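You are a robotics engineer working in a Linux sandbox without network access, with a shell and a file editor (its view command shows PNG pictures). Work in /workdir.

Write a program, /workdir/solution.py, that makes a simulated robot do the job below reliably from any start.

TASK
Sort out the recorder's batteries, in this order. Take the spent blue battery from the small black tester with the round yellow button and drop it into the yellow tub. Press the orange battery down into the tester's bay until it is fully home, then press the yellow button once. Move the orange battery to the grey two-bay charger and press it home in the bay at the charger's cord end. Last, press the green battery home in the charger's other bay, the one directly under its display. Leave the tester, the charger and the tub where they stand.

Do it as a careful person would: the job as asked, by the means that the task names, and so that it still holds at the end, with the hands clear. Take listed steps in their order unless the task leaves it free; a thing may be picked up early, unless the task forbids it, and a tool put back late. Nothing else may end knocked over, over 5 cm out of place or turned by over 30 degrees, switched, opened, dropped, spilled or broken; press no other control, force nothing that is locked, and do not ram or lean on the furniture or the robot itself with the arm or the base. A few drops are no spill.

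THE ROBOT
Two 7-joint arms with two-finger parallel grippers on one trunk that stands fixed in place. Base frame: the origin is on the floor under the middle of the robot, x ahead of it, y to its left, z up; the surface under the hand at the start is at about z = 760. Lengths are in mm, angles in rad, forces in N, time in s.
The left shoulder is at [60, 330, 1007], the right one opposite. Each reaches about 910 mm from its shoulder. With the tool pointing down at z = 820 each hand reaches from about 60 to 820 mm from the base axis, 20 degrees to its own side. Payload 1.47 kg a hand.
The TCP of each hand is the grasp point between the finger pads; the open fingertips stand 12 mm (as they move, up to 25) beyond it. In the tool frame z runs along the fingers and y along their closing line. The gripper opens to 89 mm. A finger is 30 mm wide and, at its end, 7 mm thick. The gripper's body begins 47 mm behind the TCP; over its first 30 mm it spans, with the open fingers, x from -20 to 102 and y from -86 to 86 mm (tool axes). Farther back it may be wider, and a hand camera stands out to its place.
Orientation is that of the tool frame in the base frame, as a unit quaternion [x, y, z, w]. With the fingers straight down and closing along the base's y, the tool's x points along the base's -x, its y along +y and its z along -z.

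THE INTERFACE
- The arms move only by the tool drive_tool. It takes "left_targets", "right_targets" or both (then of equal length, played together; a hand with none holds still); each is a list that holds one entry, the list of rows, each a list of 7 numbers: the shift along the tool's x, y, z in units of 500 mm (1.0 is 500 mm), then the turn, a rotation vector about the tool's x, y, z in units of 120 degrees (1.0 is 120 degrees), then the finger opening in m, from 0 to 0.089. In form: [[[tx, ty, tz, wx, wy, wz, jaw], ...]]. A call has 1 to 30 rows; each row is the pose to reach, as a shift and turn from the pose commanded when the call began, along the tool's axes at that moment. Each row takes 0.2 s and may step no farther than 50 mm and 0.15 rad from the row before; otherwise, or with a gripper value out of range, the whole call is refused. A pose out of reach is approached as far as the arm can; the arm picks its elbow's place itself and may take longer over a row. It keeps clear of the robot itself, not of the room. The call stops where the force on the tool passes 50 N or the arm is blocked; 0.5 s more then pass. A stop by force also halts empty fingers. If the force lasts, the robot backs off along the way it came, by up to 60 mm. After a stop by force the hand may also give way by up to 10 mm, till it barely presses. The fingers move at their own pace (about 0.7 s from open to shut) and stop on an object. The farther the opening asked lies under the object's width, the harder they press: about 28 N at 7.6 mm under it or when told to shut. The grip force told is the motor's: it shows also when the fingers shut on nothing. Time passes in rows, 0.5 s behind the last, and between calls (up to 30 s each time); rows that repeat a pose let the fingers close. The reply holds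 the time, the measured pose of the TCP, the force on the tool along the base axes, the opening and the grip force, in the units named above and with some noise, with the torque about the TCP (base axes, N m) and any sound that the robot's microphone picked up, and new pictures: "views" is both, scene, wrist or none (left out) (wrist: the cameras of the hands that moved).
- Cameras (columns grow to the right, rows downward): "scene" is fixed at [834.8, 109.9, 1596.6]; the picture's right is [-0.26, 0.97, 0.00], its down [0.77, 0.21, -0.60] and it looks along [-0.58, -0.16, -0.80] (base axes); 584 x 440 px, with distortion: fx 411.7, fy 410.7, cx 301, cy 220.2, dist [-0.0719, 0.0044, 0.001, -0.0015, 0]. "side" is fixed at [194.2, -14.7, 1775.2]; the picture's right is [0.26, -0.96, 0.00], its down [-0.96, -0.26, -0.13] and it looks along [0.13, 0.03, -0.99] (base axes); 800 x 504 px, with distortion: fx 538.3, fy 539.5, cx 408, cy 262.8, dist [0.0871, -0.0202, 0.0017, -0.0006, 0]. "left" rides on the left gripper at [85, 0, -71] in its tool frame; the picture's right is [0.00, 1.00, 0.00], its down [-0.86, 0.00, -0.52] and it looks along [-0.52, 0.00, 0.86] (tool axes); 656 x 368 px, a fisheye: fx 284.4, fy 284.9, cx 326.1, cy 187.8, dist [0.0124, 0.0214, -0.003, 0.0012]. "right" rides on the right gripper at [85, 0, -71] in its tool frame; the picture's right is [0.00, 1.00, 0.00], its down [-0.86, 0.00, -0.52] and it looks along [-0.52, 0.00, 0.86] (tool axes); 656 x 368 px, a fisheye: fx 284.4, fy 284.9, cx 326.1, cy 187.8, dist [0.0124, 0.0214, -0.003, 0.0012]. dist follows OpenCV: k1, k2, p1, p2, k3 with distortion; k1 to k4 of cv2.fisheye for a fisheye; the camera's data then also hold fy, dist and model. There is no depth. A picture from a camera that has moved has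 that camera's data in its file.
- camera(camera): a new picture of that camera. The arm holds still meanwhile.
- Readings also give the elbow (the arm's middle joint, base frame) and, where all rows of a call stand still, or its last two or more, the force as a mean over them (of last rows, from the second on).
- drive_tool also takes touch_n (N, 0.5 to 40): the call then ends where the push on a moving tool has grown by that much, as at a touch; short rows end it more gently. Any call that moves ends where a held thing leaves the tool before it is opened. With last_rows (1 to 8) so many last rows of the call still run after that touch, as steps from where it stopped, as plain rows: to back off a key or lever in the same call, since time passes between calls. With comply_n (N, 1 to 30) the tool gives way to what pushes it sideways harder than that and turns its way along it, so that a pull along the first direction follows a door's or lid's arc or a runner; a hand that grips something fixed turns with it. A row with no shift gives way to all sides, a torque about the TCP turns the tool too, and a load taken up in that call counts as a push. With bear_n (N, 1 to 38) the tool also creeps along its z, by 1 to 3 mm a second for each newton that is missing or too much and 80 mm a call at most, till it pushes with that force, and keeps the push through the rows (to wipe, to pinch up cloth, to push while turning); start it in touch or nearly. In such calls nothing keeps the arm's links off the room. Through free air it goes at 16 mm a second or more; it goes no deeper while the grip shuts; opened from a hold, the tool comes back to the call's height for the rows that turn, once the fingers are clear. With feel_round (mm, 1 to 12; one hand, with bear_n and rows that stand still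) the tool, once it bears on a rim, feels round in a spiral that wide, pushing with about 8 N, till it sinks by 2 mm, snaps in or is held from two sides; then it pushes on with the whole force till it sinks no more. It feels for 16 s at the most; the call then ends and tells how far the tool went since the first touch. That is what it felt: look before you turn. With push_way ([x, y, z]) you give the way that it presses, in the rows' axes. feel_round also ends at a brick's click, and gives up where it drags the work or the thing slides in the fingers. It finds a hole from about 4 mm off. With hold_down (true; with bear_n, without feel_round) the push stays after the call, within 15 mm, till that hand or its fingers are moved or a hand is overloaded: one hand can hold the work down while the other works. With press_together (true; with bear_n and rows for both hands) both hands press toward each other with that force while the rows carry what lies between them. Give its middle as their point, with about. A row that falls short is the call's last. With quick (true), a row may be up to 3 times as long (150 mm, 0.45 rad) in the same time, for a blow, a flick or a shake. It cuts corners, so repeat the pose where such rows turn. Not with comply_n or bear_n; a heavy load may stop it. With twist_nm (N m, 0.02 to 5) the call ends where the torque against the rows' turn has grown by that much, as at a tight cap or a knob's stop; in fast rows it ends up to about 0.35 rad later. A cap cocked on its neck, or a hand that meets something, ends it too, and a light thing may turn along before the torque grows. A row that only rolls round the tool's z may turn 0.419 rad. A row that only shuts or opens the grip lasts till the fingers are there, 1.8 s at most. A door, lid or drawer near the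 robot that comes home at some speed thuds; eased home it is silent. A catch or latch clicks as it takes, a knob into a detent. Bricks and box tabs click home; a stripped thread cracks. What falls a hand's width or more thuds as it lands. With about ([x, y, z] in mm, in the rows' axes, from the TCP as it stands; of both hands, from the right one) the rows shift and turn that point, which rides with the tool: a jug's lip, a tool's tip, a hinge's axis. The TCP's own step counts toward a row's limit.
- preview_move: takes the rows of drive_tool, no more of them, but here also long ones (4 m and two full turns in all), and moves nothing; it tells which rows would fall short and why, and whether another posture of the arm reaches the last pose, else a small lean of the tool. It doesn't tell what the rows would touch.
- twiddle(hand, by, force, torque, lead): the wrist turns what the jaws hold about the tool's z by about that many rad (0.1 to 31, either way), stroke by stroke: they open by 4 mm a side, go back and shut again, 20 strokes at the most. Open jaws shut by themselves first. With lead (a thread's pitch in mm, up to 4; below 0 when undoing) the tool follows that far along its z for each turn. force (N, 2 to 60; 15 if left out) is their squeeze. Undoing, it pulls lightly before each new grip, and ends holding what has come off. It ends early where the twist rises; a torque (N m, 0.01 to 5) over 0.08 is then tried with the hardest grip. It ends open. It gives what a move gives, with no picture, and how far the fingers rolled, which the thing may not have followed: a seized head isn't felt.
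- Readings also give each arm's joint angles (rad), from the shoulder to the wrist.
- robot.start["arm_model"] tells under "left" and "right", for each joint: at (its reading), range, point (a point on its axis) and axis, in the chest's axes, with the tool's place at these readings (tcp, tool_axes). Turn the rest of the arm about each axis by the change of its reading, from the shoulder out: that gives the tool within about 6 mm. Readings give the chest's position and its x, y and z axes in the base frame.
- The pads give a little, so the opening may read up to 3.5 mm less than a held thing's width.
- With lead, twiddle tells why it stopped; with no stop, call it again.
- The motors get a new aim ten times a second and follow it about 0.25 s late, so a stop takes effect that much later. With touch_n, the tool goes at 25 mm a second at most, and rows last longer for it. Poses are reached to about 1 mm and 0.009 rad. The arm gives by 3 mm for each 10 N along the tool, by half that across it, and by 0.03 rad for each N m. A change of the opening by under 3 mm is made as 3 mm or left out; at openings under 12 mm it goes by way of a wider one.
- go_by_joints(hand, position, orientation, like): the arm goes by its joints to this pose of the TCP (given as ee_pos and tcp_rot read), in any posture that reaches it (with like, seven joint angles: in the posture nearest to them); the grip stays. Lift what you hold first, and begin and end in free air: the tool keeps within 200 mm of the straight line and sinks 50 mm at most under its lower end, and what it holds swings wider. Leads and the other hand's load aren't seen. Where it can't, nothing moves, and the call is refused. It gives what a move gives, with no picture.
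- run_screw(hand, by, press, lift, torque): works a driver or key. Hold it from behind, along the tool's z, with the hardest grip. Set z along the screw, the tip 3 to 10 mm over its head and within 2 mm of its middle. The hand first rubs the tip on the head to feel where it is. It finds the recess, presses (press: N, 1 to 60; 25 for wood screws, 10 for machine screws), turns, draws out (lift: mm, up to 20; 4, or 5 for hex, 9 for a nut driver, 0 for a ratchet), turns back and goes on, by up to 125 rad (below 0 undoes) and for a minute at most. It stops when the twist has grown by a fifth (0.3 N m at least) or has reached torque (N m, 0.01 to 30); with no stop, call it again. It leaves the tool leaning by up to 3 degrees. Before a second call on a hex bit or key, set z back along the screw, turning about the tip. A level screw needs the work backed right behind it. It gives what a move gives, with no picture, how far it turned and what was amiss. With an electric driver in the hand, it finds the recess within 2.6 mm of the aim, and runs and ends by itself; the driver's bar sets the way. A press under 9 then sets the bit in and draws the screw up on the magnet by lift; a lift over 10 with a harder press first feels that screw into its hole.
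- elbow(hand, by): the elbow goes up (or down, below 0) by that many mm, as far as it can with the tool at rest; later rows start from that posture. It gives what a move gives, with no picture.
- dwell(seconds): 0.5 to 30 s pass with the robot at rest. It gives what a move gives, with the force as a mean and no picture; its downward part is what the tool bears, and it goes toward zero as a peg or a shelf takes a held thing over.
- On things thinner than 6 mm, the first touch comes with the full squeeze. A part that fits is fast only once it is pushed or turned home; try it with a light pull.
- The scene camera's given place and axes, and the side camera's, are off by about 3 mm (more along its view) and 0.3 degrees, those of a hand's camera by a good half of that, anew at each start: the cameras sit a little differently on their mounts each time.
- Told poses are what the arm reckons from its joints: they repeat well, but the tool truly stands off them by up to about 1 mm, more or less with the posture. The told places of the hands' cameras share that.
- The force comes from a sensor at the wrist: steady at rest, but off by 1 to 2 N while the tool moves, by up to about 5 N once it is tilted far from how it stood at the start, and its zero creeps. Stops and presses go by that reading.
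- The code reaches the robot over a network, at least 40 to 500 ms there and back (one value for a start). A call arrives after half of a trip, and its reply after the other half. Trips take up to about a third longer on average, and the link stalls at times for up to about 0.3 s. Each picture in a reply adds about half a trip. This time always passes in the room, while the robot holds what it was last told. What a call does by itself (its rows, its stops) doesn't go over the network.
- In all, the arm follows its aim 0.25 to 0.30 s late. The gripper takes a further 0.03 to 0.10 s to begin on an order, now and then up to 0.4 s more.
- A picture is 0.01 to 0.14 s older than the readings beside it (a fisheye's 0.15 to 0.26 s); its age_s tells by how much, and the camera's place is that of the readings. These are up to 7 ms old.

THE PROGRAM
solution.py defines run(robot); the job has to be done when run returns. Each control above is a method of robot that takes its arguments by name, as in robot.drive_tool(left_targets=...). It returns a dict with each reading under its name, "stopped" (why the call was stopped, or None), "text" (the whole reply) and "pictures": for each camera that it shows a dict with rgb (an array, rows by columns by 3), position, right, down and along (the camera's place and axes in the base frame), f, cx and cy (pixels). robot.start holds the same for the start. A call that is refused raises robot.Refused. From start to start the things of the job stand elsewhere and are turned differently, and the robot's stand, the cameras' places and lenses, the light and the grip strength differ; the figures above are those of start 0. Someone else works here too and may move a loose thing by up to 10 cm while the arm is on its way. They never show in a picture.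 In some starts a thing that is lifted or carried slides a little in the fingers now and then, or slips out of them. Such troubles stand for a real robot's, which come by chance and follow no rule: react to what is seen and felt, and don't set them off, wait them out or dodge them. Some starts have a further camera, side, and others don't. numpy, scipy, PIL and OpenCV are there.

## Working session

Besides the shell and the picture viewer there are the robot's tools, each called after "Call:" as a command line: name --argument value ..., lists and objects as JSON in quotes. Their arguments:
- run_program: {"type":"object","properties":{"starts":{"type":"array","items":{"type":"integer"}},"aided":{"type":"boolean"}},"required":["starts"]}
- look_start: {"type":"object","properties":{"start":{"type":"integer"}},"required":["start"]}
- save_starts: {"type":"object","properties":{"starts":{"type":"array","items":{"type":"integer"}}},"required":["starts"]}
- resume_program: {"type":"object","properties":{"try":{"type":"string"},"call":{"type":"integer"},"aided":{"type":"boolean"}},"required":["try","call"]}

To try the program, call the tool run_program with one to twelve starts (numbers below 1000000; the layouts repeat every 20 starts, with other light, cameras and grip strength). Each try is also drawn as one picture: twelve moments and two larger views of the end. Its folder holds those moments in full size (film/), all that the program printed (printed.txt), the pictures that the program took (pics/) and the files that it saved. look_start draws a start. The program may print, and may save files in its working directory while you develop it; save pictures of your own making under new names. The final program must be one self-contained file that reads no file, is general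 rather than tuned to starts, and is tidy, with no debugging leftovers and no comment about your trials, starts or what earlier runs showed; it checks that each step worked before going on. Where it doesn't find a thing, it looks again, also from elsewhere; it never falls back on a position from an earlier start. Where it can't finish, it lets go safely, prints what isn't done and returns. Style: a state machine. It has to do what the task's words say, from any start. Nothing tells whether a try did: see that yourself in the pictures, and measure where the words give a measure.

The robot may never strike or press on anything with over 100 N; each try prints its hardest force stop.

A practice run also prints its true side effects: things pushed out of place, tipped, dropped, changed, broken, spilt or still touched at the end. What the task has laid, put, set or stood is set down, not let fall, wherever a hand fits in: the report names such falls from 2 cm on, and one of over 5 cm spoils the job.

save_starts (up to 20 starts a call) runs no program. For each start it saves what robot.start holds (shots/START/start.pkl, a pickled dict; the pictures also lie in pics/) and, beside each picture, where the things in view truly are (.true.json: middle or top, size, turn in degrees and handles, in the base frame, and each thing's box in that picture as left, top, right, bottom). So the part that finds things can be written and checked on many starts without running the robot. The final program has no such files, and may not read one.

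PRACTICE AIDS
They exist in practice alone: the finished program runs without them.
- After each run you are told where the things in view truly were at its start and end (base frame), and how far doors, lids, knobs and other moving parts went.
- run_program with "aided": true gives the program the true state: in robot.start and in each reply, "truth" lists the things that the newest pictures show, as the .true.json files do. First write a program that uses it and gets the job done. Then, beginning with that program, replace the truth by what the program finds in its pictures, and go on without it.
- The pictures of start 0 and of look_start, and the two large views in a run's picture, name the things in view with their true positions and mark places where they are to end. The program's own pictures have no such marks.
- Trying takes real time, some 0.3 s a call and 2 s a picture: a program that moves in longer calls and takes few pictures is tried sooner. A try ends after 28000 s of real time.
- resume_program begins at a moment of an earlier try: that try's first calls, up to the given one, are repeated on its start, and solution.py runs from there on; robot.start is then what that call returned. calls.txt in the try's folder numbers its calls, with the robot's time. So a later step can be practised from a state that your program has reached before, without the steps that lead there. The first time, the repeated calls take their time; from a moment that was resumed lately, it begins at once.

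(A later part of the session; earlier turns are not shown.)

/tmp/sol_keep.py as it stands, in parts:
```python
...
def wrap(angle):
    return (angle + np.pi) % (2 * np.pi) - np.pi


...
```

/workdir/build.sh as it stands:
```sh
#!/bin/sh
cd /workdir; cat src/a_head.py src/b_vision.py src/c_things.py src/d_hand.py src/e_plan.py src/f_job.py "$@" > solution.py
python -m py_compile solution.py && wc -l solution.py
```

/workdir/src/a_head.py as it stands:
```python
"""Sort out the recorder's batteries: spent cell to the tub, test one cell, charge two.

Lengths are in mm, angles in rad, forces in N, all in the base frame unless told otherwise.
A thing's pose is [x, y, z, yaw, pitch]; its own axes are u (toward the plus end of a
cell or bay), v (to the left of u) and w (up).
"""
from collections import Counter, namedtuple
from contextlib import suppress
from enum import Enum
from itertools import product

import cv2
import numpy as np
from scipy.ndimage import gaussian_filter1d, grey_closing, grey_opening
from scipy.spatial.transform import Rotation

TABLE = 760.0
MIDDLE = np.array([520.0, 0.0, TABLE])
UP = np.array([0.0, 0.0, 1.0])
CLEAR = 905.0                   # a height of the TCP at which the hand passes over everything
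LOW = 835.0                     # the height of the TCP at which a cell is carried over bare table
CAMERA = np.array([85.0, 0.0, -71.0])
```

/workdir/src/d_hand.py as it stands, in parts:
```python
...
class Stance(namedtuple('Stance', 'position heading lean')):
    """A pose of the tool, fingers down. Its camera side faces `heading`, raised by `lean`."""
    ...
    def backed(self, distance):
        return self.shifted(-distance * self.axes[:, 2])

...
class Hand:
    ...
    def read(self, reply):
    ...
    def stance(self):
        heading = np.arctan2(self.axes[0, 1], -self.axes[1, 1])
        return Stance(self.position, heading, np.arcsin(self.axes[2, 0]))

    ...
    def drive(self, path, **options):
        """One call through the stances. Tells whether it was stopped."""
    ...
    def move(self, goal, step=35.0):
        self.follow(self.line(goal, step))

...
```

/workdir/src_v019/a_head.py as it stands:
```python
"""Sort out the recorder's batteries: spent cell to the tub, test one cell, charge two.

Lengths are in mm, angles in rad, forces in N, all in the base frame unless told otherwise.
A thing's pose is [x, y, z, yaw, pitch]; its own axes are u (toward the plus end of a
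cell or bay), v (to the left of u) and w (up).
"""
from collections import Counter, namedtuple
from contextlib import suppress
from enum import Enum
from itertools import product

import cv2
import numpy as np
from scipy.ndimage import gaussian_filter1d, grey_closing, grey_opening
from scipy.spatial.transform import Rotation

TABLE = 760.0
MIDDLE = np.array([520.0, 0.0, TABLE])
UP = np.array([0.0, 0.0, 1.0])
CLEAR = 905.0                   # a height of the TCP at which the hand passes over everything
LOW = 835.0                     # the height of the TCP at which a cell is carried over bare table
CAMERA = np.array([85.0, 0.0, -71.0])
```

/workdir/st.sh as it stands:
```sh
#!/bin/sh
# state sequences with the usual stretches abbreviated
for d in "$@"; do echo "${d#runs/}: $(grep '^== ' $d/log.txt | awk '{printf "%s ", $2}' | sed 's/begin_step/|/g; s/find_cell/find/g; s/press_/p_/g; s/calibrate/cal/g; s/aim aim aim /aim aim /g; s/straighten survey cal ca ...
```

Call:
run_program --starts '[61,63,64,65,66,67]'

```text
start 61: the program ran to its end; ended at 429 s after 265 calls; force stops 0; side effects: none; picture: runs/027_start61/film.png
truly, at the start (base frame, mm): alkaline battery middle [519.0, -190.0, 779.0], turned 90.0 degrees; used battery tub middle [324.0, -133.0, 803.0], turned 103.0 degrees; rechargeable battery middle [421.0, -221.0, 767.0], turned 49.0 degrees; tester bay top [519.0, -190.0, 771.0], turned 90.0 degrees; test key middle [549.0, -169.0, 781.0], slid to -0.0 (shut 0.0, open 1.0); rear charger bay top [437.0, -52.0, 777.0], turned 94.0 degrees; rechargeable battery middle [524.0, 20.0, 767.0], turned 20.0 degrees; front charger bay top [459.0, -50.0, 777.0], turned 94.0 degrees; battery charger plug middle [287.0, 12.0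, 828.0], turned 90.0 degrees; card backup drive plug middle [287.0, 108.0, 828.0], turned 90.0 degrees; battery charger cord middle [344.0, -19.0, 768.0]; copy key middle [504.0, 148.0, 792.0], slid to -0.0 (shut 0.0, open 1.0); card backup drive cord middle [350.0, 132.0, 768.0]; battery charger middle [465.0, -50.0, 773.0], turned 94.0 degrees; card backup drive middle [480.0, 150.0, 776.0], turned 85.0 degrees; memory card middle [599.0, 67.0, 761.0], turned 102.0 degrees
truly, at the end (base frame, mm): alkaline battery middle [319.0, -130.0, 771.0], turned 128.0 degrees; used battery tub middle [324.0, -133.0, 803.0], turned 103.0 degrees; rechargeable battery middle [436.0, -51.0, 785.0], turned 94.0 degrees; tester bay top [518.0, -197.0, 771.0], turned 91.0 degrees; test key middle [548.0, -175.0, 781.0], slid to -0.0 (shut 0.0, open 1.0); rear charger bay top [437.0, -52.0, 777.0], turned 94.0 degrees; rechargeable battery middle [459.0, -50.0, 785.0], turned 94.0 degrees; front charger bay top [459.0, -50.0, 777.0], turned 94.0 degrees; headphones middle [371.0, -350.0, 800.0], turned 90.0 degrees; card backup drive plug middle [287.0, 108.0, 828.0], turned 90.0 degrees; card backup drive cord middle [350.0, 132.0, 768.0]; headphone cable middle [379.0, -570.0, 762.0]; copy key middle [504.0, 148.0, 792.0], slid to -0.0 (shut 0.0, open 1.0); card backup drive middle [480.0, 150.0, 776.0], turned 85.0 degrees; battery tester middle [539.0, -196.0, 770.0], turned 91.0 degrees; battery charger plug middle [287.0, 12.0, 828.0], turned 90.0 degrees
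truly, parts that move: test key slides from 0 (shut) to 1 (open) mm: -0 at the start, -0 to -0 on the way, -0 at the end; copy key slides from 0 (shut) to 1 (open) mm: -0 at the start, -0 to -0 on the way, -0 at the end; power switch slides from 0 (shut) to 9 (open) mm: 0 at the start, 0 to 0 on the way, 0 at the end
DROP: the battery slipped out of the fingers
DROP: the battery slipped out of the fingers
The job is done.

start 63: the program ran to its end; ended at 438 s after 205 calls; force stops 0; side effects: none; picture: runs/027_start63/film.png
truly, at the start (base frame, mm): alkaline battery middle [569.0, -140.0, 779.0], turned 90.0 degrees; used battery tub middle [354.0, -149.0, 803.0], turned -165.0 degrees; rechargeable battery middle [484.0, -91.0, 767.0], turned -6.0 degrees; tester bay top [569.0, -140.0, 771.0], turned 90.0 degrees; test key middle [599.0, -119.0, 781.0], slid to -0.0 (shut 0.0, open 1.0); rear charger bay top [487.0, -2.0, 777.0], turned 94.0 degrees; rechargeable battery middle [718.0, 120.0, 767.0], turned 8.0 degrees; front charger bay top [509.0, 0.0, 777.0], turned 94.0 degrees; headphones middle [421.0, -300.0, 800.0], turned 90.0 degrees; battery charger plug middle [337.0, 62.0, 828.0], turned 90.0 degrees; card backup drive plug middle [337.0, 158.0, 828.0], turned 90.0 degrees; battery tester middle [590.0, -140.0, 770.0], turned 90.0 degrees; battery charger middle [515.0, 0.0, 773.0], turned 94.0 degrees; battery charger cord middle [394.0, 31.0, 768.0]; card backup drive cord middle [400.0, 182.0, 768.0]; copy key middle [554.0, 198.0, 792.0], slid to -0.0 (shut 0.0, open 1.0)
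truly, at the end (base frame, mm): alkaline battery middle [353.0, -149.0, 771.0], turned 110.0 degrees; used battery tub middle [354.0, -149.0, 803.0], turned -165.0 degrees; rechargeable battery middle [487.0, -3.0, 785.0], turned 94.0 degrees; tester bay top [566.0, -140.0, 771.0], turned 91.0 degrees; test key middle [596.0, -119.0, 781.0], slid to -0.0 (shut 0.0, open 1.0); rear charger bay top [487.0, -2.0, 777.0], turned 94.0 degrees; rechargeable battery middle [510.0, -1.0, 785.0], turned 94.0 degrees; front charger bay top [509.0, -1.0, 777.0], turned 94.0 degrees; headphones middle [421.0, -300.0, 800.0], turned 90.0 degrees; card backup drive plug middle [337.0, 158.0, 828.0], turned 90.0 degrees; card backup drive cord middle [400.0, 182.0, 768.0]; headphone cable middle [429.0, -519.0, 762.0]; battery charger plug middle [337.0, 62.0, 828.0], turned 90.0 degrees; card backup drive middle [530.0, 200.0, 776.0], turned 85.0 degrees; copy key middle [554.0, 198.0, 792.0], slid to -0.0 (shut 0.0, open 1.0); headphone plug middle [546.0, -590.0, 764.0], turned 90.0 degrees
truly, parts that move: test key slides from 0 (shut) to 1 (open) mm: -0 at the start, -0 to -0 on the way, -0 at the end; copy key slides from 0 (shut) to 1 (open) mm: -0 at the start, -0 to -0 on the way, -0 at the end; red wing screw turns from 0 (shut) to 120 (open) degrees: 0 at the start, 0 to 0 on the way, 0 at the end; rail clamp slides from -35 (shut) to 135 (open) mm: -0 at the start, -0 to -0 on the way, -0 at the end; desk stand clutch turns from 0 (shut) to 120 (open) degrees: 0 at the start, 0 to 0 on the way, 0 at the end; desk stand column slides from 0 (shut) to 65 (open) mm: -0 at the start, -0 to -0 on the way, -0 at the end
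INSERT: the battery slipped out of the fingers
GRASP: the battery slipped out of the fingers
The job is done.

start 64: the program ran to its end; ended at 493 s after 306 calls; force stops 0; side effects: none; picture: runs/027_start64/film.png
truly, at the start (base frame, mm): alkaline battery middle [469.0, -140.0, 779.0], turned 90.0 degrees; used battery tub middle [240.0, -134.0, 803.0], turned -40.0 degrees; rechargeable battery middle [350.0, -109.0, 767.0], turned 131.0 degrees; tester bay top [469.0, -140.0, 771.0], turned 90.0 degrees; test key middle [499.0, -119.0, 781.0], slid to -0.0 (shut 0.0, open 1.0); rear charger bay top [387.0, -2.0, 777.0], turned 94.0 degrees; rechargeable battery middle [456.0, 100.0, 767.0], turned -174.0 degrees; front charger bay top [409.0, 0.0, 777.0], turned 94.0 degrees; headphones middle [321.0, -300.0, 800.0], turned 90.0 degrees; battery tester middle [490.0, -140.0, 770.0], turned 90.0 degrees; card backup drive plug middle [237.0, 158.0, 828.0], turned 90.0 degrees; battery charger plug middle [237.0, 62.0, 828.0], turned 90.0 degrees; copy key middle [454.0, 198.0, 792.0], slid to -0.0 (shut 0.0, open 1.0); battery charger middle [415.0, 0.0, 773.0], turned 94.0 degrees; card backup drive middle [430.0, 200.0, 776.0], turned 85.0 degrees; card backup drive cord middle [300.0, 182.0, 768.0]
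truly, at the end (base frame, mm): alkaline battery middle [235.0, -133.0, 771.0], turned 129.0 degrees; used battery tub middle [241.0, -134.0, 803.0], turned -40.0 degrees; rechargeable battery middle [389.0, -3.0, 785.0], turned 94.0 degrees; tester bay top [471.0, -133.0, 771.0], turned 90.0 degrees; test key middle [501.0, -112.0, 781.0], slid to -0.0 (shut 0.0, open 1.0); rear charger bay top [388.0, -2.0, 777.0], turned 94.0 degrees; rechargeable battery middle [410.0, -1.0, 785.0], turned 94.0 degrees; front charger bay top [410.0, 0.0, 777.0], turned 94.0 degrees; headphones middle [321.0, -300.0, 800.0], turned 90.0 degrees; card backup drive plug middle [237.0, 158.0, 828.0], turned 90.0 degrees; copy key middle [454.0, 198.0, 792.0], slid to -0.0 (shut 0.0, open 1.0); card backup drive middle [430.0, 200.0, 776.0], turned 85.0 degrees; card backup drive cord middle [300.0, 182.0, 768.0]; headphone cable middle [329.0, -519.0, 762.0]; battery charger plug middle [237.0, 62.0, 828.0], turned 90.0 degrees; battery tray middle [580.0, 300.0, 767.0], turned 90.0 degrees
truly, parts that move: test key slides from 0 (shut) to 1 (open) mm: -0 at the start, -0 to -0 on the way, -0 at the end; copy key slides from 0 (shut) to 1 (open) mm: -0 at the start, -0 to -0 on the way, -0 at the end
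INSERT: the battery slipped out of the fingers
The job is done.

start 65: the program ran to its end; ended at 383 s after 216 calls; force stops 0; side effects: none; picture: runs/027_start65/film.png
truly, at the start (base frame, mm): alkaline battery middle [519.0, -140.0, 779.0], turned 90.0 degrees; used battery tub middle [276.0, -147.0, 803.0], turned 167.0 degrees; rechargeable battery middle [394.0, -148.0, 767.0], turned 27.0 degrees; tester bay top [519.0, -140.0, 771.0], turned 90.0 degrees; test key middle [549.0, -119.0, 781.0], slid to -0.0 (shut 0.0, open 1.0); rear charger bay top [437.0, -2.0, 777.0], turned 94.0 degrees; rechargeable battery middle [585.0, 44.0, 767.0], turned 66.0 degrees; front charger bay top [459.0, 0.0, 777.0], turned 94.0 degrees; headphones middle [371.0, -300.0, 800.0], turned 90.0 degrees; card backup drive plug middle [287.0, 158.0, 828.0], turned 90.0 degrees; battery charger plug middle [287.0, 62.0, 828.0], turned 90.0 degrees; card backup drive cord middle [350.0, 182.0, 768.0]; copy key middle [504.0, 198.0, 792.0], slid to -0.0 (shut 0.0, open 1.0); battery charger cord middle [344.0, 31.0, 768.0]; battery tester middle [540.0, -140.0, 770.0], turned 90.0 degrees; card backup drive middle [480.0, 200.0, 776.0], turned 85.0 degrees
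truly, at the end (base frame, mm): alkaline battery middle [327.0, -104.0, 771.0], turned 130.0 degrees; used battery tub middle [332.0, -107.0, 803.0], turned 168.0 degrees; rechargeable battery middle [440.0, -2.0, 785.0], turned 93.0 degrees; tester bay top [518.0, -141.0, 771.0], turned 91.0 degrees; test key middle [548.0, -119.0, 781.0], slid to -0.0 (shut 0.0, open 1.0); rear charger bay top [439.0, -1.0, 777.0], turned 93.0 degrees; rechargeable battery middle [460.0, 0.0, 785.0], turned 93.0 degrees; front charger bay top [461.0, 0.0, 777.0], turned 93.0 degrees; headphones middle [371.0, -299.0, 800.0], turned 91.0 degrees; card backup drive plug middle [287.0, 158.0, 828.0], turned 90.0 degrees; card backup drive cord middle [350.0, 182.0, 768.0]; headphone cable middle [379.0, -519.0, 762.0]; copy key middle [504.0, 198.0, 792.0], slid to -0.0 (shut 0.0, open 1.0); card backup drive middle [480.0, 200.0, 776.0], turned 85.0 degrees; battery charger plug middle [287.0, 62.0, 828.0], turned 90.0 degrees; headphone plug middle [496.0, -590.0, 764.0], turned 90.0 degrees
truly, parts that move: test key slides from 0 (shut) to 1 (open) mm: -0 at the start, -0 to -0 on the way, -0 at the end; copy key slides from 0 (shut) to 1 (open) mm: -0 at the start, -0 to -0 on the way, -0 at the end; record key slides from 0 (shut) to 1 (open) mm: -0 at the start, -0 to -0 on the way, -0 at the end
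GRASP: something is in the way of the fingers
GRASP: something is in the way of the fingers
The job is done.

start 66: the program ran to its end; ended at 489 s after 242 calls; force stops 0; side effects: none; picture: runs/027_start66/film.png
truly, at the start (base frame, mm): alkaline battery middle [519.0, -190.0, 779.0], turned 90.0 degrees; used battery tub middle [300.0, -127.0, 803.0], turned -77.0 degrees; rechargeable battery middle [394.0, -212.0, 767.0], turned 1.0 degrees; tester bay top [519.0, -190.0, 771.0], turned 90.0 degrees; test key middle [549.0, -169.0, 781.0], slid to -0.0 (shut 0.0, open 1.0); rear charger bay top [437.0, -52.0, 777.0], turned 94.0 degrees; rechargeable battery middle [486.0, 61.0, 767.0], turned -97.0 degrees; front charger bay top [459.0, -50.0, 777.0], turned 94.0 degrees; battery charger plug middle [287.0, 12.0, 828.0], turned 90.0 degrees; card backup drive plug middle [287.0, 108.0, 828.0], turned 90.0 degrees; headphones middle [371.0, -350.0, 800.0], turned 90.0 degrees; battery charger cord middle [344.0, -19.0, 768.0]; card backup drive cord middle [350.0, 132.0, 768.0]; battery charger middle [465.0, -50.0, 773.0], turned 94.0 degrees; copy key middle [504.0, 148.0, 792.0], slid to -0.0 (shut 0.0, open 1.0); card backup drive middle [480.0, 150.0, 776.0], turned 85.0 degrees
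truly, at the end (base frame, mm): alkaline battery middle [296.0, -127.0, 771.0], turned 129.0 degrees; used battery tub middle [300.0, -127.0, 803.0], turned -77.0 degrees; rechargeable battery middle [438.0, -52.0, 785.0], turned 95.0 degrees; tester bay top [516.0, -190.0, 771.0], turned 93.0 degrees; test key middle [545.0, -167.0, 781.0], slid to -0.0 (shut 0.0, open 1.0); rear charger bay top [438.0, -51.0, 777.0], turned 94.0 degrees; rechargeable battery middle [461.0, -50.0, 785.0], turned 94.0 degrees; front charger bay top [460.0, -50.0, 777.0], turned 94.0 degrees; headphones middle [371.0, -350.0, 800.0], turned 90.0 degrees; card backup drive plug middle [287.0, 108.0, 828.0], turned 90.0 degrees; card backup drive cord middle [350.0, 132.0, 768.0]; headphone cable middle [379.0, -569.0, 762.0]; copy key middle [504.0, 148.0, 792.0], slid to -0.0 (shut 0.0, open 1.0); card backup drive middle [480.0, 150.0, 776.0], turned 85.0 degrees; battery tester middle [537.0, -189.0, 770.0], turned 93.0 degrees; battery charger plug middle [287.0, 12.0, 828.0], turned 90.0 degrees
truly, parts that move: test key slides from 0 (shut) to 1 (open) mm: -0 at the start, -0 to -0 on the way, -0 at the end; copy key slides from 0 (shut) to 1 (open) mm: -0 at the start, -0 to -0 on the way, -0 at the end; power switch slides from 0 (shut) to 9 (open) mm: 0 at the start, 0 to 0 on the way, 0 at the end
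INSERT: the battery slipped out of the fingers
INSERT: the battery slipped out of the fingers
INSERT: the battery slipped out of the fingers
The job is done.

start 67: the program ran to its end; ended at 484 s after 259 calls; force stops 0; side effects: none; picture: runs/027_start67/film.png
truly, at the start (base frame, mm): alkaline battery middle [569.0, -90.0, 779.0], turned 90.0 degrees; used battery tub middle [372.0, -52.0, 803.0], turned 110.0 degrees; rechargeable battery middle [462.0, -57.0, 767.0], turned 89.0 degrees; tester bay top [569.0, -90.0, 771.0], turned 90.0 degrees; test key middle [599.0, -69.0, 781.0], slid to -0.0 (shut 0.0, open 1.0); rear charger bay top [487.0, 48.0, 777.0], turned 94.0 degrees; rechargeable battery middle [701.0, 217.0, 767.0], turned 33.0 degrees; front charger bay top [509.0, 50.0, 777.0], turned 94.0 degrees; battery charger plug middle [337.0, 112.0, 828.0], turned 90.0 degrees; card backup drive plug middle [337.0, 208.0, 828.0], turned 90.0 degrees; headphones middle [421.0, -250.0, 800.0], turned 90.0 degrees; battery charger cord middle [394.0, 81.0, 768.0]; card backup drive cord middle [400.0, 232.0, 768.0]; battery tester middle [590.0, -90.0, 770.0], turned 90.0 degrees; battery charger middle [515.0, 50.0, 773.0], turned 94.0 degrees; copy key middle [554.0, 248.0, 792.0], slid to -0.0 (shut 0.0, open 1.0)
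truly, at the end (base frame, mm): alkaline battery middle [373.0, -56.0, 771.0], turned 129.0 degrees; used battery tub middle [372.0, -52.0, 803.0], turned 110.0 degrees; rechargeable battery middle [487.0, 48.0, 785.0], turned 94.0 degrees; tester bay top [568.0, -88.0, 771.0], turned 91.0 degrees; test key middle [597.0, -67.0, 781.0], slid to -0.0 (shut 0.0, open 1.0); rear charger bay top [487.0, 48.0, 777.0], turned 94.0 degrees; rechargeable battery middle [510.0, 49.0, 785.0], turned 94.0 degrees; front charger bay top [509.0, 50.0, 777.0], turned 94.0 degrees; card backup drive plug middle [337.0, 208.0, 828.0], turned 90.0 degrees; headphones middle [421.0, -250.0, 800.0], turned 90.0 degrees; card backup drive cord middle [400.0, 232.0, 768.0]; headphone cable middle [429.0, -469.0, 762.0]; battery charger plug middle [337.0, 112.0, 828.0], turned 90.0 degrees; card backup drive middle [530.0, 250.0, 776.0], turned 85.0 degrees; copy key middle [554.0, 248.0, 792.0], slid to -0.0 (shut 0.0, open 1.0); battery charger cord middle [394.0, 81.0, 768.0]
truly, parts that move: test key slides from 0 (shut) to 1 (open) mm: -0 at the start, -0 to -0 on the way, -0 at the end; copy key slides from 0 (shut) to 1 (open) mm: -0 at the start, -0 to -0 on the way, -0 at the end; desk stand clutch turns from 0 (shut) to 120 (open) degrees: 0 at the start, 0 to 0 on the way, 0 at the end; desk stand column slides from 0 (shut) to 65 (open) mm: -0 at the start, -0 to -0 on the way, -0 at the end
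INSERT: the battery slipped out of the fingers
INSERT: the battery slipped out of the fingers
The job is done.
```

```bash
cd /workdir; ./st.sh runs/027_*; for r in runs/027_*; do echo $r; grep -h "FAULT" $r/log.txt; done; grep -h ^INS runs/027_start64/log.txt
```

```text
027_start61: S| find aim aim grasp drop recover check_tub find aim aim grasp drop recover check_tubT| find aim aim grasp find aim aim grasp insert set_asideI|K|I| find aim aim aim grasp insert find p_home |F  0.64 0.44  clicks 2 ins 4 
027_start63: S|T| find aim aim grasp insert recoverI|K|I| find aim aim grasp recoverI|F  0.17 0.37  clicks 1 ins 3 FAULT no side
027_start64: S|T| find aim aim grasp find aim aim grasp insert insert recover find p_home aim aim grasp insert set_asideI|K| find aim aim graspI|I|F  0.32 0.30  clicks 1 ins 15 FAULT no side
027_start65: S|T| find aim aim grasp recover find aim aim grasp recoverI|K|I| find aim aim grasp find p_home aim aim grasp insert find p_home |F  0.28 0.22  clicks 1 ins 3 FAULT no side
027_start66: S|T| find aim aim grasp insert recover find aim aim aim grasp insert find p_home |K| find aim aim grasp insert recoverI| find aim aim grasp insert recoverI|F  0.27 0.47  clicks 1 ins 3 FAULT no side
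027_start67: S|T| find aim aim grasp insert recover find aim aim grasp insert recover find aim aim grasp find aim aim grasp insert set_asideI|K|I|I|F  0.31 0.37  clicks 1 ins 6 
runs/027_start61
FAULT slip at [ 415.4 -160.3  880.3]
FAULT slip at [ 419.1 -165.3  864.5]
FAULT rim release [-0.1  5.7  0. ]
runs/027_start63
FAULT no side camera
FAULT slip at [ 533.4 -124.6  835.6]
FAULT slip at [716.9 119.7 819.1]
runs/027_start64
FAULT no side camera
FAULT rim release [ 9.1 -6.2  0. ]
FAULT slip at [ 470.7 -137.   835.8]
FAULT rim release [9.3 5.8 0. ]
runs/027_start65
FAULT no side camera
FAULT rim release [6.7 3.2 0. ]
runs/027_start66
FAULT no side camera
FAULT slip at [ 504.7 -189.   843.3]
FAULT slip at [ 502.1 -165.2  850.2]
FAULT slip at [469.    8.8 835.5]
runs/027_start67
FAULT slip at [475.7 -60.9 834.7]
FAULT slip at [528.2 -80.1 834.9]
FAULT rim release [ 0.6 -7.1  0. ]
INS right orang tester u 0.02 v 0.21 w 8.69 heldu -0.90 touched True
INS right orang tester u 1.52 v 0.44 w 8.69 heldu -0.90 touched True
INS right orang tester u -0.98 v 0.40 w 9.59 heldu -0.90 touched True
INS right orang tester u 0.53 v -0.47 w 8.49 heldu -0.90 touched True
INS right orang tester u 0.22 v 0.32 w 9.79 heldu -0.90 touched True
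INS right orang tester u 1.93 v -0.15 w 10.19 heldu -0.90 touched True
INS right orang tester u -0.78 v 0.50 w 10.09 heldu -0.90 touched True
INS right orang tester u -0.89 v 0.57 w 9.99 heldu -0.90 touched True
INS right orang tester u 2.81 v 0.38 w 10.39 heldu -0.90 touched True
INS right orang tester u -2.07 v -0.49 w 9.89 heldu -0.90 touched True
INS right orang tester u 0.20 v 0.07 w 9.90 heldu 0.00 touched True
INS right orang tester u 0.91 v -0.39 w 9.70 heldu 0.00 touched True
INS right orang tester u -0.50 v 0.15 w 4.30 heldu 0.00 touched True
INS right orang charger u -0.22 v -0.42 w 4.69 heldu -0.93 touched True
INS left green charger u -0.61 v 0.02 w 4.80 heldu 0.14 touched True
```

```bash
cd /workdir; grep -n -B6 -A3 "click" runs/027_start61/log.txt | cut -c1-200; echo; n=$(grep -n "== recover" runs/027_start65/log.txt | head -1 | cut -d: -f1); sed -n "$((n-32)),$((n+62))p" runs/027_start65/log.txt | cut -c1-200
```

```text
295-   r 4 zmax 905 to [ 479.9 -218.2  905. ] h20 l0.25 err [1.3 1.2 0.2] w0.0 q [-0.4  0.7 -0.3]  
296-   look
297-   see tester 110.0 0.3s [ 539.8 -196.2  780.2] 90.4 s1.18 u1.00; [ 539.8 -196.2  780.3] 90.4 s1.18 u1.00;
298-   r 4 zmax 905 to [ 548.9 -175.1  905. ] h0 l0.00 err [-0.6  0.2 -0.4] w0.0 q [-0.5  0.8  0.5]  
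299-   r 2 zmax 870 to [ 548.9 -175.1  835. ] h0 l0.00 err [-0.2 -0.5  0.1] w0.0 q [-0.4  0.7  0.6]  
300-   r 1 zmax 812 to [ 548.9 -175.1  812. ] h0 l0.00 err [-0.1  0.5  0.7] w0.0 q [-0.4  0.7  0.6]  
301:   r 16 zmax 820 to [ 548.9 -175.1  820. ] h0 l0.00 err [ 0.1 -0.6 -0.7] w0.0 q [-0.4  0.7  0.6]   heard: click, click
302-== begin_step t=300 right todo=2
303-== find_cell t=300 right todo=2
304-   r 5 zmax 905 to [ 548.8 -175.7  905. ] h0 l0.00 err [0.1 0.2 0.2] w0.0 q [-0.4  0.8  0.5]  

   r 4 zmax 864 to [ 330.3 -105.   840. ] h40 l0.00 err [-0.3 -0.7  0.1] w50.5 q [-1.2  1.9  0.5] {'touch_n': 3.0} 
   r 5 zmax 840 to [ 330.  -105.7  840.1] h40 l-0.01 err [ 0.2  0.3 -0.1] w55.1 q [-1.2  1.9  0.5]  
   r 5 zmax 840 to [ 330.2 -105.4  840. ] h40 l-0.01 err [0. 0. 0.] w30.4 q [-1.2  1.9  0.5]  
   r 4 zmax 905 to [ 330.5 -105.1  905. ] h40 l-0.01 err [-0.1  0.1 -0.1] w30.4 q [-1.3  2.1  0.5]  
== check_tub t=116 right todo=5
   r 2 zmax 905 to [ 281.2 -146.3  905. ] h40 l0.25 err [ 0.3 -0.7  0.5] w30.4 q [-1.7  2.3  0.6]  
   look
   see tub 110.0 0.1s [ 331.9 -106.9  843.8] 6.0 s1.03 u1.00; [ 331.9 -106.9  843.7] -0.0 s1.02 u1.00;
== begin_step t=118 right todo=4
== find_cell t=118 right todo=4
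   r 3 zmax 905 to [ 345.3 -188.9  905. ] h40 l0.25 err [-0.3 -0.7 -0.3] w30.4 q [-1.7  2.2  0.4]  
   look
   see orange battery 110.0 0.3s [ 394.4 -148.1  767.3] 26.4 s1.27 u1.00; [ 394.4 -148.1  767.4] 26.4 s1.27 u1.00;
   see tub 110.0 0.1s [ 331.6 -106.9  844.2] 6.0 s1.03 u0.95; [ 331.6 -107.   844.3] -6.0 s1.00 u0.93;
   see tester 110.0 0.1s [ 395.1 -271.3  780.8] 167.2 s0.41 u0.42; [ 540.  -139.9  781.4] 90.1 s-1.10 u0.00;
   see charger 110.0 0.1s [464.3   0.  787.2] 94.4 s-1.10 u0.00;
   see blue battery 110.0 0.2s [ 324.6 -102.   764.6] 130.0 s0.87 u1.00; [ 394.4 -148.2  767.1] 25.9 s-5.68 u0.92;
   see green battery 110.0 0.2s [ 394.4 -148.1  767.3] 26.4 s-10.17 u1.00;
== aim t=121 right todo=4
   grip cost 12.3 [ 398.9 -157.1  786.4] turn 90 lean -0.2 off [-6.   0.  20.8] open 62 rest False direct True 0.1s
   r 14 zmax 905 to [ 408.6 -176.7  905. ] h-64 l-0.20 err [0.5 0.2 0.4] w30.4 q [-1.6  2.   1.7]  
   r 1 zmax 894 to [ 408.6 -176.7  894.2] h-64 l-0.20 err [-0.2 -0.1  0.4] w30.4 q [-1.6  2.   1.7]  
   look
   see tub 110.0 0.0s [ 331.8 -106.8  844.8] 6.0 s0.30 u0.50;
   see tester 110.0 0.2s [ 539.5 -139.9  781.3] 90.1 s1.16 u1.00; [ 539.5 -139.9  781.2] 90.1 s1.16 u1.00;
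   see charger 110.0 0.1s [465.   -0.5 787.2] 94.3 s1.22 u1.00; [ 554.9 -172.7  784. ] -147.7 s-0.97 u0.43;
   fit orange battery [ 394.5 -148.   767.7] [26.6  1.1] u1.00 like 1.27
== aim t=128 right todo=4
   grip cost 11.4 [ 399.  -157.   786.4] turn 90 lean -0.2 off [-6.   0.  20.8] open 62 rest False direct True 0.1s
== grasp t=128 right todo=4
   r 1 zmax 894 to [ 408.8 -176.6  894.2] h-63 l-0.20 err [ 0.5  0.4 -0.6] w62.3 q [-1.6  2.   1.7]  
   r 15 zmax 870 to [ 399.  -157.   786.4] h-63 l-0.20 err [ 0.9 -0.3  3.2] w62.3 q [-1.   1.3  1.6] {'touch_n': 4.0} stopped in row 15 (right hand): the force on the tool changed by as much as was as
== recover t=137 right todo=4
   r 6 zmax 905 to [ 410.1 -177.6  905. ] h-63 l-0.19 err [-0.9 -0.6  0.6] w62.3 q [-1.7  2.   1.7]  
== find_cell t=141 right todo=4
   r 12 zmax 905 to [ 334.6 -169.9  905. ] h20 l0.25 err [0.2 0.4 0.5] w62.3 q [-1.7  2.3  0.9]  
   look
   see orange battery 110.0 0.3s [ 394.6 -148.2  767.4] 26.0 s1.27 u1.00; [ 394.6 -148.2  767.5] 26.0 s1.27 u1.00;
   see tub 110.0 0.1s [ 331.7 -107.1  844.3] 6.0 s0.90 u0.84; [ 331.7 -107.1  844.4] 6.0 s0.90 u0.84;
   see tester 110.0 0.1s [ 393.7 -266.5  780.4] 154.0 s0.43 u0.23; [ 539.5 -139.9  781.3] 90.1 s-1.10 u0.00;
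   see charger 110.0 0.1s [464.6  -0.6 787.2] 93.8 s-1.10 u0.09;
   see blue battery 110.0 0.2s [ 331.6 -107.5  782.3] 130.1 s0.38 u1.00; [ 332.3 -107.9  784.6] 130.1 s0.31 u1.00;
   see green battery 110.0 0.2s [ 394.6 -148.2  767.4] 26.0 s-10.42 u1.00;
== aim t=145 right todo=4
   grip cost 37.9 [ 399.  -157.2  786.4] turn 90 lean -0.2 off [-6.   0.  20.8] open 62 rest False direct True 0.1s
   r 12 zmax 906 to [ 408.6 -176.8  905. ] h-64 l-0.20 err [ 0.1 -0.4 -0.9] w62.3 q [-1.6  2.   1.7]  
   r 1 zmax 894 to [ 408.6 -176.8  894.2] h-64 l-0.20 err [-0.2  0.3  0.2] w62.3 q [-1.6  2.   1.7]  
   look
   see tub 110.0 0.0s [ 331.9 -107.3  845.4] 6.0 s0.44 u0.49; [ 383.8 -172.7  845. ] 2.0 s0.27 u0.04;
   see tester 110.0 0.2s [ 539.1 -139.8  781.5] 90.1 s1.16 u1.00; [ 539.1 -139.8  781.4] 90.1 s1.16 u1.00;
   see charger 110.0 0.1s [463.6  -8.  792.3] 94.3 s-0.19 u0.71; [ 558.1 -169.5  782.4] -140.8 s-0.97 u0.35;
   fit orange battery [ 394.6 -148.2  768.7] [25.9  2.1] u1.00 like 1.28
== aim t=152 right todo=4
   grip cost 37.0 [ 399.  -157.2  786.4] turn 90 lean -0.2 off [-6.   0.  20.8] open 62 rest False direct True 0.1s
== grasp t=152 right todo=4
   r 1 zmax 894 to [ 408.5 -176.8  894.2] h-64 l-0.20 err [ 0.5 -0.5 -0.7] w62.3 q [-1.6  2.   1.7]  
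   r 15 zmax 870 to [ 399.  -157.2  786.4] h-64 l-0.20 err [ 0.9 -1.   3. ] w62.3 q [-0.9  1.3  1.6] {'touch_n': 4.0} stopped in row 15 (right hand): the force on the tool changed by as much as was as
== recover t=161 right todo=4
   r 6 zmax 905 to [ 409.6 -178.3  905. ] h-64 l-0.19 err [-0.9 -0.2  0. ] w62.3 q [-1.7  2.1  1.7]  
== find_cell t=165 right todo=4
   r 12 zmax 905 to [ 334.7 -170.   905. ] h20 l0.25 err [0.1 0.7 0.2] w62.3 q [-1.8  2.3  0.9]  
   look
   see orange battery 110.0 0.3s [ 394.3 -148.   769.3] 27.1 s1.27 u1.00; [ 394.3 -148.   767.6] 26.5 s1.27 u0.90;
   see tub 110.0 0.1s [ 331.5 -107.   844.4] 6.0 s0.86 u0.84; [ 331.6 -107.   844.4] 6.0 s0.86 u0.84;
   see tester 110.0 0.1s [ 392.6 -267.3  782. ] 148.7 s0.05 u0.20; [ 539.1 -139.8  781.5] 90.1 s-1.10 u0.00;
   see charger 110.0 0.1s [464.5  -0.6 787.2] 94.0 s-1.10 u0.09;
   see blue battery 110.0 0.2s [ 331.7 -107.5  783.1] 130.1 s0.28 u1.00; [ 332.3 -107.9  785.4] 130.1 s0.20 u1.00;
   see green battery 110.0 0.2s [ 394.3 -148.   767.7] 26.5 s-10.44 u0.90;
== aim t=169 right todo=4
   grip cost 46.3 [ 401.  -161.2  786.9] turn -90 lean 0.4 off [ 6.  0. 24.] open 62 rest True direct False 0.1s
   r 13 zmax 905 to [ 420.6 -199.3  905. ] h117 l0.40 err [-0.8 -0.4 -0.2] w62.3 q [-1.4  1.8 -1.1]  
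   r 1 zmax 888 to [ 420.6 -199.3  888.2] h117 l0.40 err [ 0.2 -1.1  0.1] w62.3 q [-1.4  1.8 -1.1]  
   look
   see tub 110.0 0.0s [ 331.1 -106.6  844.3] 6.0 s0.30 u0.50;
   see tester 110.0 0.1s [ 539.  -139.4  780.8] 90.1 s1.13 u1.00; [ 539.1 -139.4  780.6] 90.1 s1.14 u1.00;
   see charger 110.0 0.3s [473.7 -19.9 792.3] 142.2 s0.54 u0.39; [ 523.6 -134.8  785.6] 44.1 s0.29 u0.41;
   fit orange battery [ 394.  -148.2  768.2] [26.3 -0.2] u0.90 like 1.27
== aim t=176 right todo=4
   grip cost 17.1 [ 400.6 -161.5  786.9] turn -90 lean 0.4 off [ 6.  0. 24.] open 62 rest True direct True 0.1s
== grasp t=176 right todo=4
   r 1 zmax 888 to [ 419.5 -199.9  888.2] h116 l0.40 err [ 0.5  0.8 -0.4] w62.3 q [-1.4  1.8 -1.1]  
   r 15 zmax 865 to [ 399.9 -160.1  783.2] h116 l0.40 err [ 0.7 -0.5  1.6] w62.7 q [-1.3  1.5 -1. ] {'touch_n': 4.0} 
   r 5 zmax 785 to [ 400.6 -160.6  784.8] h116 l0.39 err [ 0.8 -0.1  2.1] w50.5 q [-1.3  1.5 -1. ]  
   r 3 zmax 835 to [ 410.5 -178.9  835. ] h116 l0.40 err [-1.9  0.2 -3.4] w50.5 q [-1.3  1.6 -1. ]  
== insert t=187 right todo=4
   r 1 zmax 835 to [ 409.2 -180.   835. ] h116 l0.40 err [ 1.  -0.4 -0.3] w50.5 q [-1.3  1.6 -1. ]  
   r 12 zmax 846 to [ 574.  -139.4  845.8] h-180 l0.00 err [0.1 0.1 0.1] w50.5 q [-0.7  1.5 -2.1]  
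   look
   see tester 110.0 0.2s [ 539.5 -140.1  779.8] 90.6 s1.02 u1.00; [ 539.5 -140.1  779.8] 90.6 s1.02 u1.00;
      held [-0.2 -1.3 -1.1] z 821.0 u0.92 like 1.02
      held [-0.2 -1.5  1.7] z 820.8 u0.92 like 1.02
      held [-0.3 -1.2 -3.9] z 821.1 u0.92 like 1.03
      held [0.  2.1 0.7] z 816.7 u0.53 like -0.66
      held [0.2 1.5 3.8] z 816.9 u0.55 like -0.71
   hold [ 6.   0.  23.8] -> [ 5.7 -0.2 23.6]
```

```bash
cd /workdir; grep -n "" runs/027_start61/calls.txt | awk '$2>288 && $2<303'; grep -n "== press_key" runs/027_start61/log.txt; cat dev/rp.py; ls runs/024_start57
```

```text
178:178 289.0 s drive_tool
179:179 291.2 s drive_tool
180:180 292.3 s dwell
181:181 292.4 s camera
182:182 294.3 s drive_tool
183:183 295.4 s drive_tool
184:184 296.4 s drive_tool
185:185 300.2 s drive_tool
186:186 301.8 s drive_tool
294:== press_key t=289 right todo=3
"""replay helpers"""
import sys, json, cv2, numpy as np, types
src=''.join(open(f'/workdir/src/{n}.py').read() for n in 'a_head b_vision c_things d_hand e_plan f_job'.split())
S=types.ModuleType('S'); sys.modules['S']=S; exec(src,S.__dict__)
np.set_printoptions(precision=1,suppress=True,linewidth=200)
def pic(p):
    d=json.load(open(p+'.json')); d['rgb']=cv2.imread(p+'.png')[...,::-1]
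    for k in ('position','right','down','along'): d[k]=np.array(d[k])
    return d
def view(p,m=None): return S.View(pic(p),None if m is None else np.array(m)*[1,1,1,1e-3,1e-3,1e-3])
calls.txt
film
film.png
key.txt
printed.txt
solution.py
```

```bash
cd /workdir; cat > dev/key2.py <<'EOF'


def run(robot):
    out = open('key.txt', 'w')
    def P(*a): print(*a, file=out, flush=True)
    def heard(): 
        r = hand.reply
        return (' '.join(l for l in r['text'].split('\n') if l.startswith('heard')) or '-') + f" p{np.round(hand.position - down.position, 1)} F{r['right_force']} q{np.round(hand.joints,3)}"
    class H(Hand):
        def __init__(self):
            self.robot, self.side, self.hold, self.jaw = robot, 'right', None, 0
            self.read(robot.start)
        def turn_to(self, s): return wrap(s.heading - self.stance.heading)
    hand = H()
    down = Stance(np.array([548.9, -175.1, 805.0]), np.radians(0.4), 0)
    P(heard())
    hand.drive([down.backed(b) for b in (*np.arange(3.5, -3.1, -0.5), 4, 15)]); P('full', heard())
    for k in range(4):
        hand.move(down.backed(7)); P('start', heard())
        for b in np.arange(3.5, -3.1, -0.5):
            c = hand.robot.drive_tool(right_targets=[[[0, 0, (3.5 if b == 3.5 else 0.5) / 500, 0, 0, 0, 0]]]); hand.read(c); P('  ', b, heard())
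        for b in np.arange(-2.5, 4.1, 0.5):
            c = hand.robot.drive_tool(right_targets=[[[0, 0, -0.5 / 500, 0, 0, 0, 0]]]); hand.read(c); P('  up', b, heard())
        hand.move(down.backed(15))
EOF
./build.sh dev/key2.py
```

```text
1357 solution.py
```

Call:
resume_program --try "027_start61" --call 184

```text
start 61: the program ran to its end; ended at 401 s after 121 calls; force stops 0; side effects: none; picture: runs/028_start61/film.png
truly, at the start (base frame, mm): alkaline battery middle [519.0, -190.0, 779.0], turned 90.0 degrees; used battery tub middle [324.0, -133.0, 803.0], turned 103.0 degrees; rechargeable battery middle [421.0, -221.0, 767.0], turned 49.0 degrees; tester bay top [519.0, -190.0, 771.0], turned 90.0 degrees; test key middle [549.0, -169.0, 781.0], slid to -0.0 (shut 0.0, open 1.0); rear charger bay top [437.0, -52.0, 777.0], turned 94.0 degrees; rechargeable battery middle [524.0, 20.0, 767.0], turned 20.0 degrees; front charger bay top [459.0, -50.0, 777.0], turned 94.0 degrees; battery charger plug middle [287.0, 12.0, 828.0], turned 90.0 degrees; card backup drive plug middle [287.0, 108.0, 828.0], turned 90.0 degrees; battery charger cord middle [344.0, -19.0, 768.0]; copy key middle [504.0, 148.0, 792.0], slid to -0.0 (shut 0.0, open 1.0); card backup drive cord middle [350.0, 132.0, 768.0]; battery charger middle [465.0, -50.0, 773.0], turned 94.0 degrees; card backup drive middle [480.0, 150.0, 776.0], turned 85.0 degrees; memory card middle [599.0, 67.0, 761.0], turned 102.0 degrees
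truly, at the end (base frame, mm): alkaline battery middle [319.0, -130.0, 771.0], turned 128.0 degrees; used battery tub middle [324.0, -133.0, 803.0], turned 103.0 degrees; rechargeable battery middle [520.0, -195.0, 779.0], turned 91.0 degrees; tester bay top [521.0, -195.0, 771.0], turned 91.0 degrees; test key middle [551.0, -174.0, 781.0], slid to -0.0 (shut 0.0, open 1.0); rear charger bay top [437.0, -52.0, 777.0], turned 94.0 degrees; rechargeable battery middle [524.0, 20.0, 767.0], turned 20.0 degrees; front charger bay top [459.0, -50.0, 777.0], turned 94.0 degrees; battery tester middle [542.0, -195.0, 770.0], turned 91.0 degrees; battery charger middle [465.0, -50.0, 773.0], turned 94.0 degrees; headphones middle [371.0, -350.0, 800.0], turned 90.0 degrees; rail mount middle [810.0, -20.0, 792.0], turned 90.0 degrees; memory card middle [599.0, 67.0, 761.0], turned 102.0 degrees; battery charger cord middle [344.0, -19.0, 768.0]; memory card middle [594.0, 128.0, 761.0], turned 81.0 degrees; power switch middle [773.0, -393.0, 785.0], slid to 0.0 (shut 0.0, open 9.0)
truly, parts that move: test key slides from 0 (shut) to 1 (open) mm: -0 at the start, -0 to 1.2 on the way, -0 at the end; copy key slides from 0 (shut) to 1 (open) mm: -0 at the start, -0 to -0 on the way, -0 at the end; power switch slides from 0 (shut) to 9 (open) mm: 0 at the start, 0 to 0 on the way, 0 at the end
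```

```bash
cd /workdir; cut -c1-170 runs/028_start61/key.txt | head -64
```

```text
- p[0.  0.4 7.7] F[0.0, 0.7, 0.1] q[-0.353  0.456  0.698  2.044 -0.414  0.78   0.592]
full heard: click p[-0.6 -0.1 13.8] F[0.0, 0.7, 0.1] q[-0.356  0.44   0.702  2.044 -0.396  0.792  0.581]
start - p[0.8 0.1 8.3] F[-0.1, 0.6, 0.5] q[-0.347  0.456  0.693  2.042 -0.41   0.782  0.579]
   3.5 - p[0.7 0.3 4.3] F[0.1, 0.7, 0.3] q[-0.342  0.464  0.686  2.042 -0.417  0.775  0.585]
   3.0 - p[0.9 0.1 4.5] F[0.2, 0.6, 0.1] q[-0.342  0.463  0.686  2.042 -0.417  0.775  0.585]
   2.5 - p[1.  0.2 3.4] F[0.3, 0.6, 0.3] q[-0.342  0.466  0.686  2.042 -0.419  0.771  0.586]
   2.0 - p[1.  0.2 3.6] F[0.3, 0.5, 0.2] q[-0.342  0.464  0.686  2.042 -0.419  0.771  0.586]
   1.5 - p[0.8 0.2 2.4] F[0.3, 0.6, 0.2] q[-0.34   0.468  0.684  2.042 -0.421  0.77   0.586]
   1.0 - p[0.8 0.3 2.6] F[0.2, 0.6, 0.2] q[-0.34   0.468  0.684  2.042 -0.421  0.77   0.586]
   0.5 - p[0.7 0.1 1.7] F[0.1, 0.6, 1.0] q[-0.339  0.468  0.682  2.042 -0.421  0.77   0.588]
   0.0 - p[0.7 0.1 1.7] F[-0.3, 0.2, 2.7] q[-0.339  0.469  0.682  2.042 -0.422  0.77   0.588]
   -0.5 - p[0.8 0.1 1.7] F[-0.3, 0.1, 2.6] q[-0.339  0.469  0.682  2.042 -0.422  0.77   0.588]
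   -1.0 - p[1.  0.  1.1] F[-0.7, 0.0, 3.8] q[-0.339  0.471  0.681  2.042 -0.422  0.768  0.59 ]
   -1.5 - p[1.  0.  1.1] F[-0.5, 0.1, 3.7] q[-0.339  0.471  0.681  2.042 -0.422  0.768  0.59 ]
   -2.0 heard: click p[1.  0.  0.7] F[-0.9, 0.0, 4.3] q[-0.337  0.471  0.681  2.042 -0.424  0.768  0.59 ]
   -2.5 - p[1.  0.3 0.7] F[-1.2, 0.0, 4.7] q[-0.337  0.471  0.679  2.042 -0.424  0.766  0.59 ]
   -3.0 - p[1.5 0.4 0.6] F[-1.6, -0.1, 6.4] q[-0.335  0.473  0.679  2.04  -0.426  0.766  0.592]
  up -2.5 - p[1.4 0.4 0.9] F[0.7, 1.3, 4.3] q[-0.339  0.471  0.681  2.044 -0.424  0.763  0.59 ]
  up -2.0 - p[1.4 0.4 0.9] F[0.8, 1.2, 4.4] q[-0.339  0.471  0.681  2.044 -0.424  0.763  0.59 ]
  up -1.5 - p[1.2 0.1 1.3] F[-0.1, 0.4, 3.4] q[-0.339  0.469  0.681  2.044 -0.422  0.764  0.588]
  up -1.0 heard: click p[1.2 0.1 1.1] F[-1.0, 0.3, 3.5] q[-0.337  0.471  0.679  2.04  -0.422  0.768  0.588]
  up -0.5 - p[1.3 0.1 1.1] F[-1.1, 0.4, 3.5] q[-0.337  0.471  0.679  2.04  -0.422  0.768  0.588]
  up 0.0 - p[1.2 0.1 1.7] F[-0.3, 0.5, 2.0] q[-0.337  0.469  0.681  2.04  -0.421  0.77   0.588]
  up 0.5 - p[1.2 0.1 1.7] F[-0.2, 0.5, 1.9] q[-0.337  0.469  0.681  2.04  -0.421  0.77   0.588]
  up 1.0 - p[1.2 0.1 1.8] F[0.3, 0.7, 0.6] q[-0.337  0.469  0.681  2.042 -0.421  0.77   0.588]
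  up 1.5 - p[1.3 0.1 2.7] F[-0.2, 0.7, 0.1] q[-0.339  0.466  0.682  2.042 -0.419  0.771  0.586]
  up 2.0 - p[1.4 0.  2.8] F[-0.2, 0.7, 0.2] q[-0.339  0.466  0.682  2.04  -0.419  0.771  0.586]
  up 2.5 - p[1.4 0.1 3.8] F[0.1, 0.5, 0.1] q[-0.339  0.464  0.682  2.04  -0.417  0.773  0.585]
  up 3.0 - p[1.4 0.  3.7] F[0.0, 0.4, 0.1] q[-0.339  0.464  0.682  2.04  -0.417  0.773  0.585]
  up 3.5 - p[1.4 0.4 4.8] F[0.0, 0.7, 0.1] q[-0.34   0.463  0.684  2.04  -0.414  0.775  0.583]
  up 4.0 - p[1.4 0.3 4.7] F[0.0, 0.5, 0.1] q[-0.34   0.463  0.684  2.04  -0.414  0.775  0.583]
start - p[0.  0.4 7.3] F[0.1, 0.3, 0.1] q[-0.36   0.468  0.712  2.032 -0.428  0.801  0.602]
   3.5 - p[0.  0.3 4.1] F[0.0, 0.6, 0.3] q[-0.358  0.475  0.707  2.033 -0.431  0.792  0.602]
   3.0 - p[0.1 0.5 3.4] F[0.0, 0.8, 0.3] q[-0.356  0.476  0.705  2.033 -0.433  0.791  0.604]
   2.5 - p[0.  0.6 3.3] F[0.1, 0.8, 0.3] q[-0.356  0.476  0.707  2.033 -0.433  0.791  0.604]
   2.0 - p[0.  0.4 2.3] F[-0.1, 0.7, 0.0] q[-0.356  0.478  0.703  2.035 -0.435  0.789  0.604]
   1.5 - p[-0.1  0.5  2.3] F[0.0, 0.6, 0.0] q[-0.356  0.478  0.705  2.035 -0.435  0.789  0.604]
   1.0 - p[0.1 0.5 1.9] F[-0.3, 0.7, 1.2] q[-0.354  0.48   0.703  2.035 -0.436  0.787  0.606]
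   0.5 - p[0.1 0.5 1.9] F[0.2, 0.9, 1.3] q[-0.354  0.48   0.703  2.035 -0.436  0.787  0.606]
   0.0 - p[0.1 0.5 1.8] F[-0.5, 0.6, 2.6] q[-0.354  0.48   0.703  2.035 -0.436  0.787  0.606]
   -0.5 heard: click p[0.4 0.6 0.9] F[-1.0, 0.3, 3.4] q[-0.353  0.482  0.702  2.035 -0.438  0.785  0.607]
   -1.0 - p[0.4 0.6 1.1] F[-0.8, 0.5, 3.1] q[-0.353  0.48   0.702  2.035 -0.438  0.785  0.606]
   -1.5 - p[0.4 0.7 0.7] F[-1.1, 0.3, 3.6] q[-0.353  0.482  0.702  2.035 -0.438  0.785  0.607]
   -2.0 - p[0.5 0.7 0.5] F[-1.3, 0.3, 4.2] q[-0.353  0.482  0.7    2.035 -0.44   0.784  0.607]
   -2.5 - p[0.5 0.7 0.5] F[-1.3, 0.2, 4.2] q[-0.353  0.482  0.7    2.035 -0.44   0.784  0.607]
   -3.0 - p[0.5 0.8 0.2] F[-1.8, -0.1, 6.0] q[-0.351  0.483  0.7    2.033 -0.44   0.784  0.607]
  up -2.5 - p[0.5 0.8 0.2] F[-1.8, -0.1, 6.1] q[-0.351  0.483  0.7    2.033 -0.44   0.784  0.607]
  up -2.0 - p[0.5 0.8 0.3] F[-1.4, 0.1, 4.7] q[-0.351  0.483  0.7    2.033 -0.44   0.785  0.607]
  up -1.5 - p[0.7 0.8 0.9] F[-0.8, 0.3, 3.8] q[-0.351  0.482  0.7    2.033 -0.438  0.785  0.606]
  up -1.0 - p[0.7 0.8 0.9] F[-0.7, 0.3, 3.6] q[-0.351  0.482  0.7    2.033 -0.438  0.785  0.606]
  up -0.5 - p[0.7 0.8 1.4] F[1.1, 0.4, 2.7] q[-0.353  0.48   0.7    2.035 -0.438  0.784  0.607]
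  up 0.0 - p[0.6 0.8 1.5] F[-0.5, 0.3, 3.0] q[-0.351  0.482  0.7    2.032 -0.436  0.787  0.606]
  up 0.5 - p[0.6 0.8 1.5] F[-0.4, 0.2, 2.9] q[-0.351  0.482  0.7    2.032 -0.436  0.787  0.606]
  up 1.0 - p[-0.5  0.8  1.8] F[0.3, 0.2, 1.3] q[-0.353  0.478  0.702  2.037 -0.435  0.785  0.606]
  up 1.5 - p[-0.5  0.8  1.8] F[0.3, 0.3, 0.4] q[-0.353  0.478  0.702  2.037 -0.435  0.787  0.604]
  up 2.0 - p[0.3 0.6 2.9] F[0.3, 0.5, 0.0] q[-0.353  0.478  0.703  2.032 -0.433  0.791  0.602]
  up 2.5 - p[0.5 0.7 2.9] F[0.4, 0.5, 0.0] q[-0.353  0.478  0.703  2.032 -0.433  0.791  0.602]
  up 3.0 - p[0.4 0.6 3.9] F[0.6, 0.4, -0.1] q[-0.354  0.476  0.703  2.032 -0.431  0.792  0.602]
  up 3.5 - p[0.5 0.6 3.9] F[0.5, 0.6, -0.2] q[-0.354  0.476  0.703  2.032 -0.431  0.792  0.602]
  up 4.0 - p[0.6 0.7 5. ] F[0.5, 0.4, 0.2] q[-0.356  0.473  0.705  2.032 -0.429  0.794  0.6  ]
start - p[0.7 0.2 7.7] F[0.0, 0.6, 0.2] q[-0.365  0.461  0.71   2.042 -0.419  0.78   0.59 ]
   3.5 - p[0.2 0.3 4.2] F[0.2, 0.4, 0.1] q[-0.361  0.468  0.703  2.046 -0.424  0.773  0.595]
   3.0 - p[0.3 0.2 3.1] F[0.1, 0.6, 0.0] q[-0.36   0.469  0.702  2.047 -0.428  0.77   0.597]
   2.5 - p[0.4 0.3 3.2] F[0.1, 0.5, 0.1] q[-0.36   0.469  0.702  2.046 -0.428  0.77   0.595]
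```

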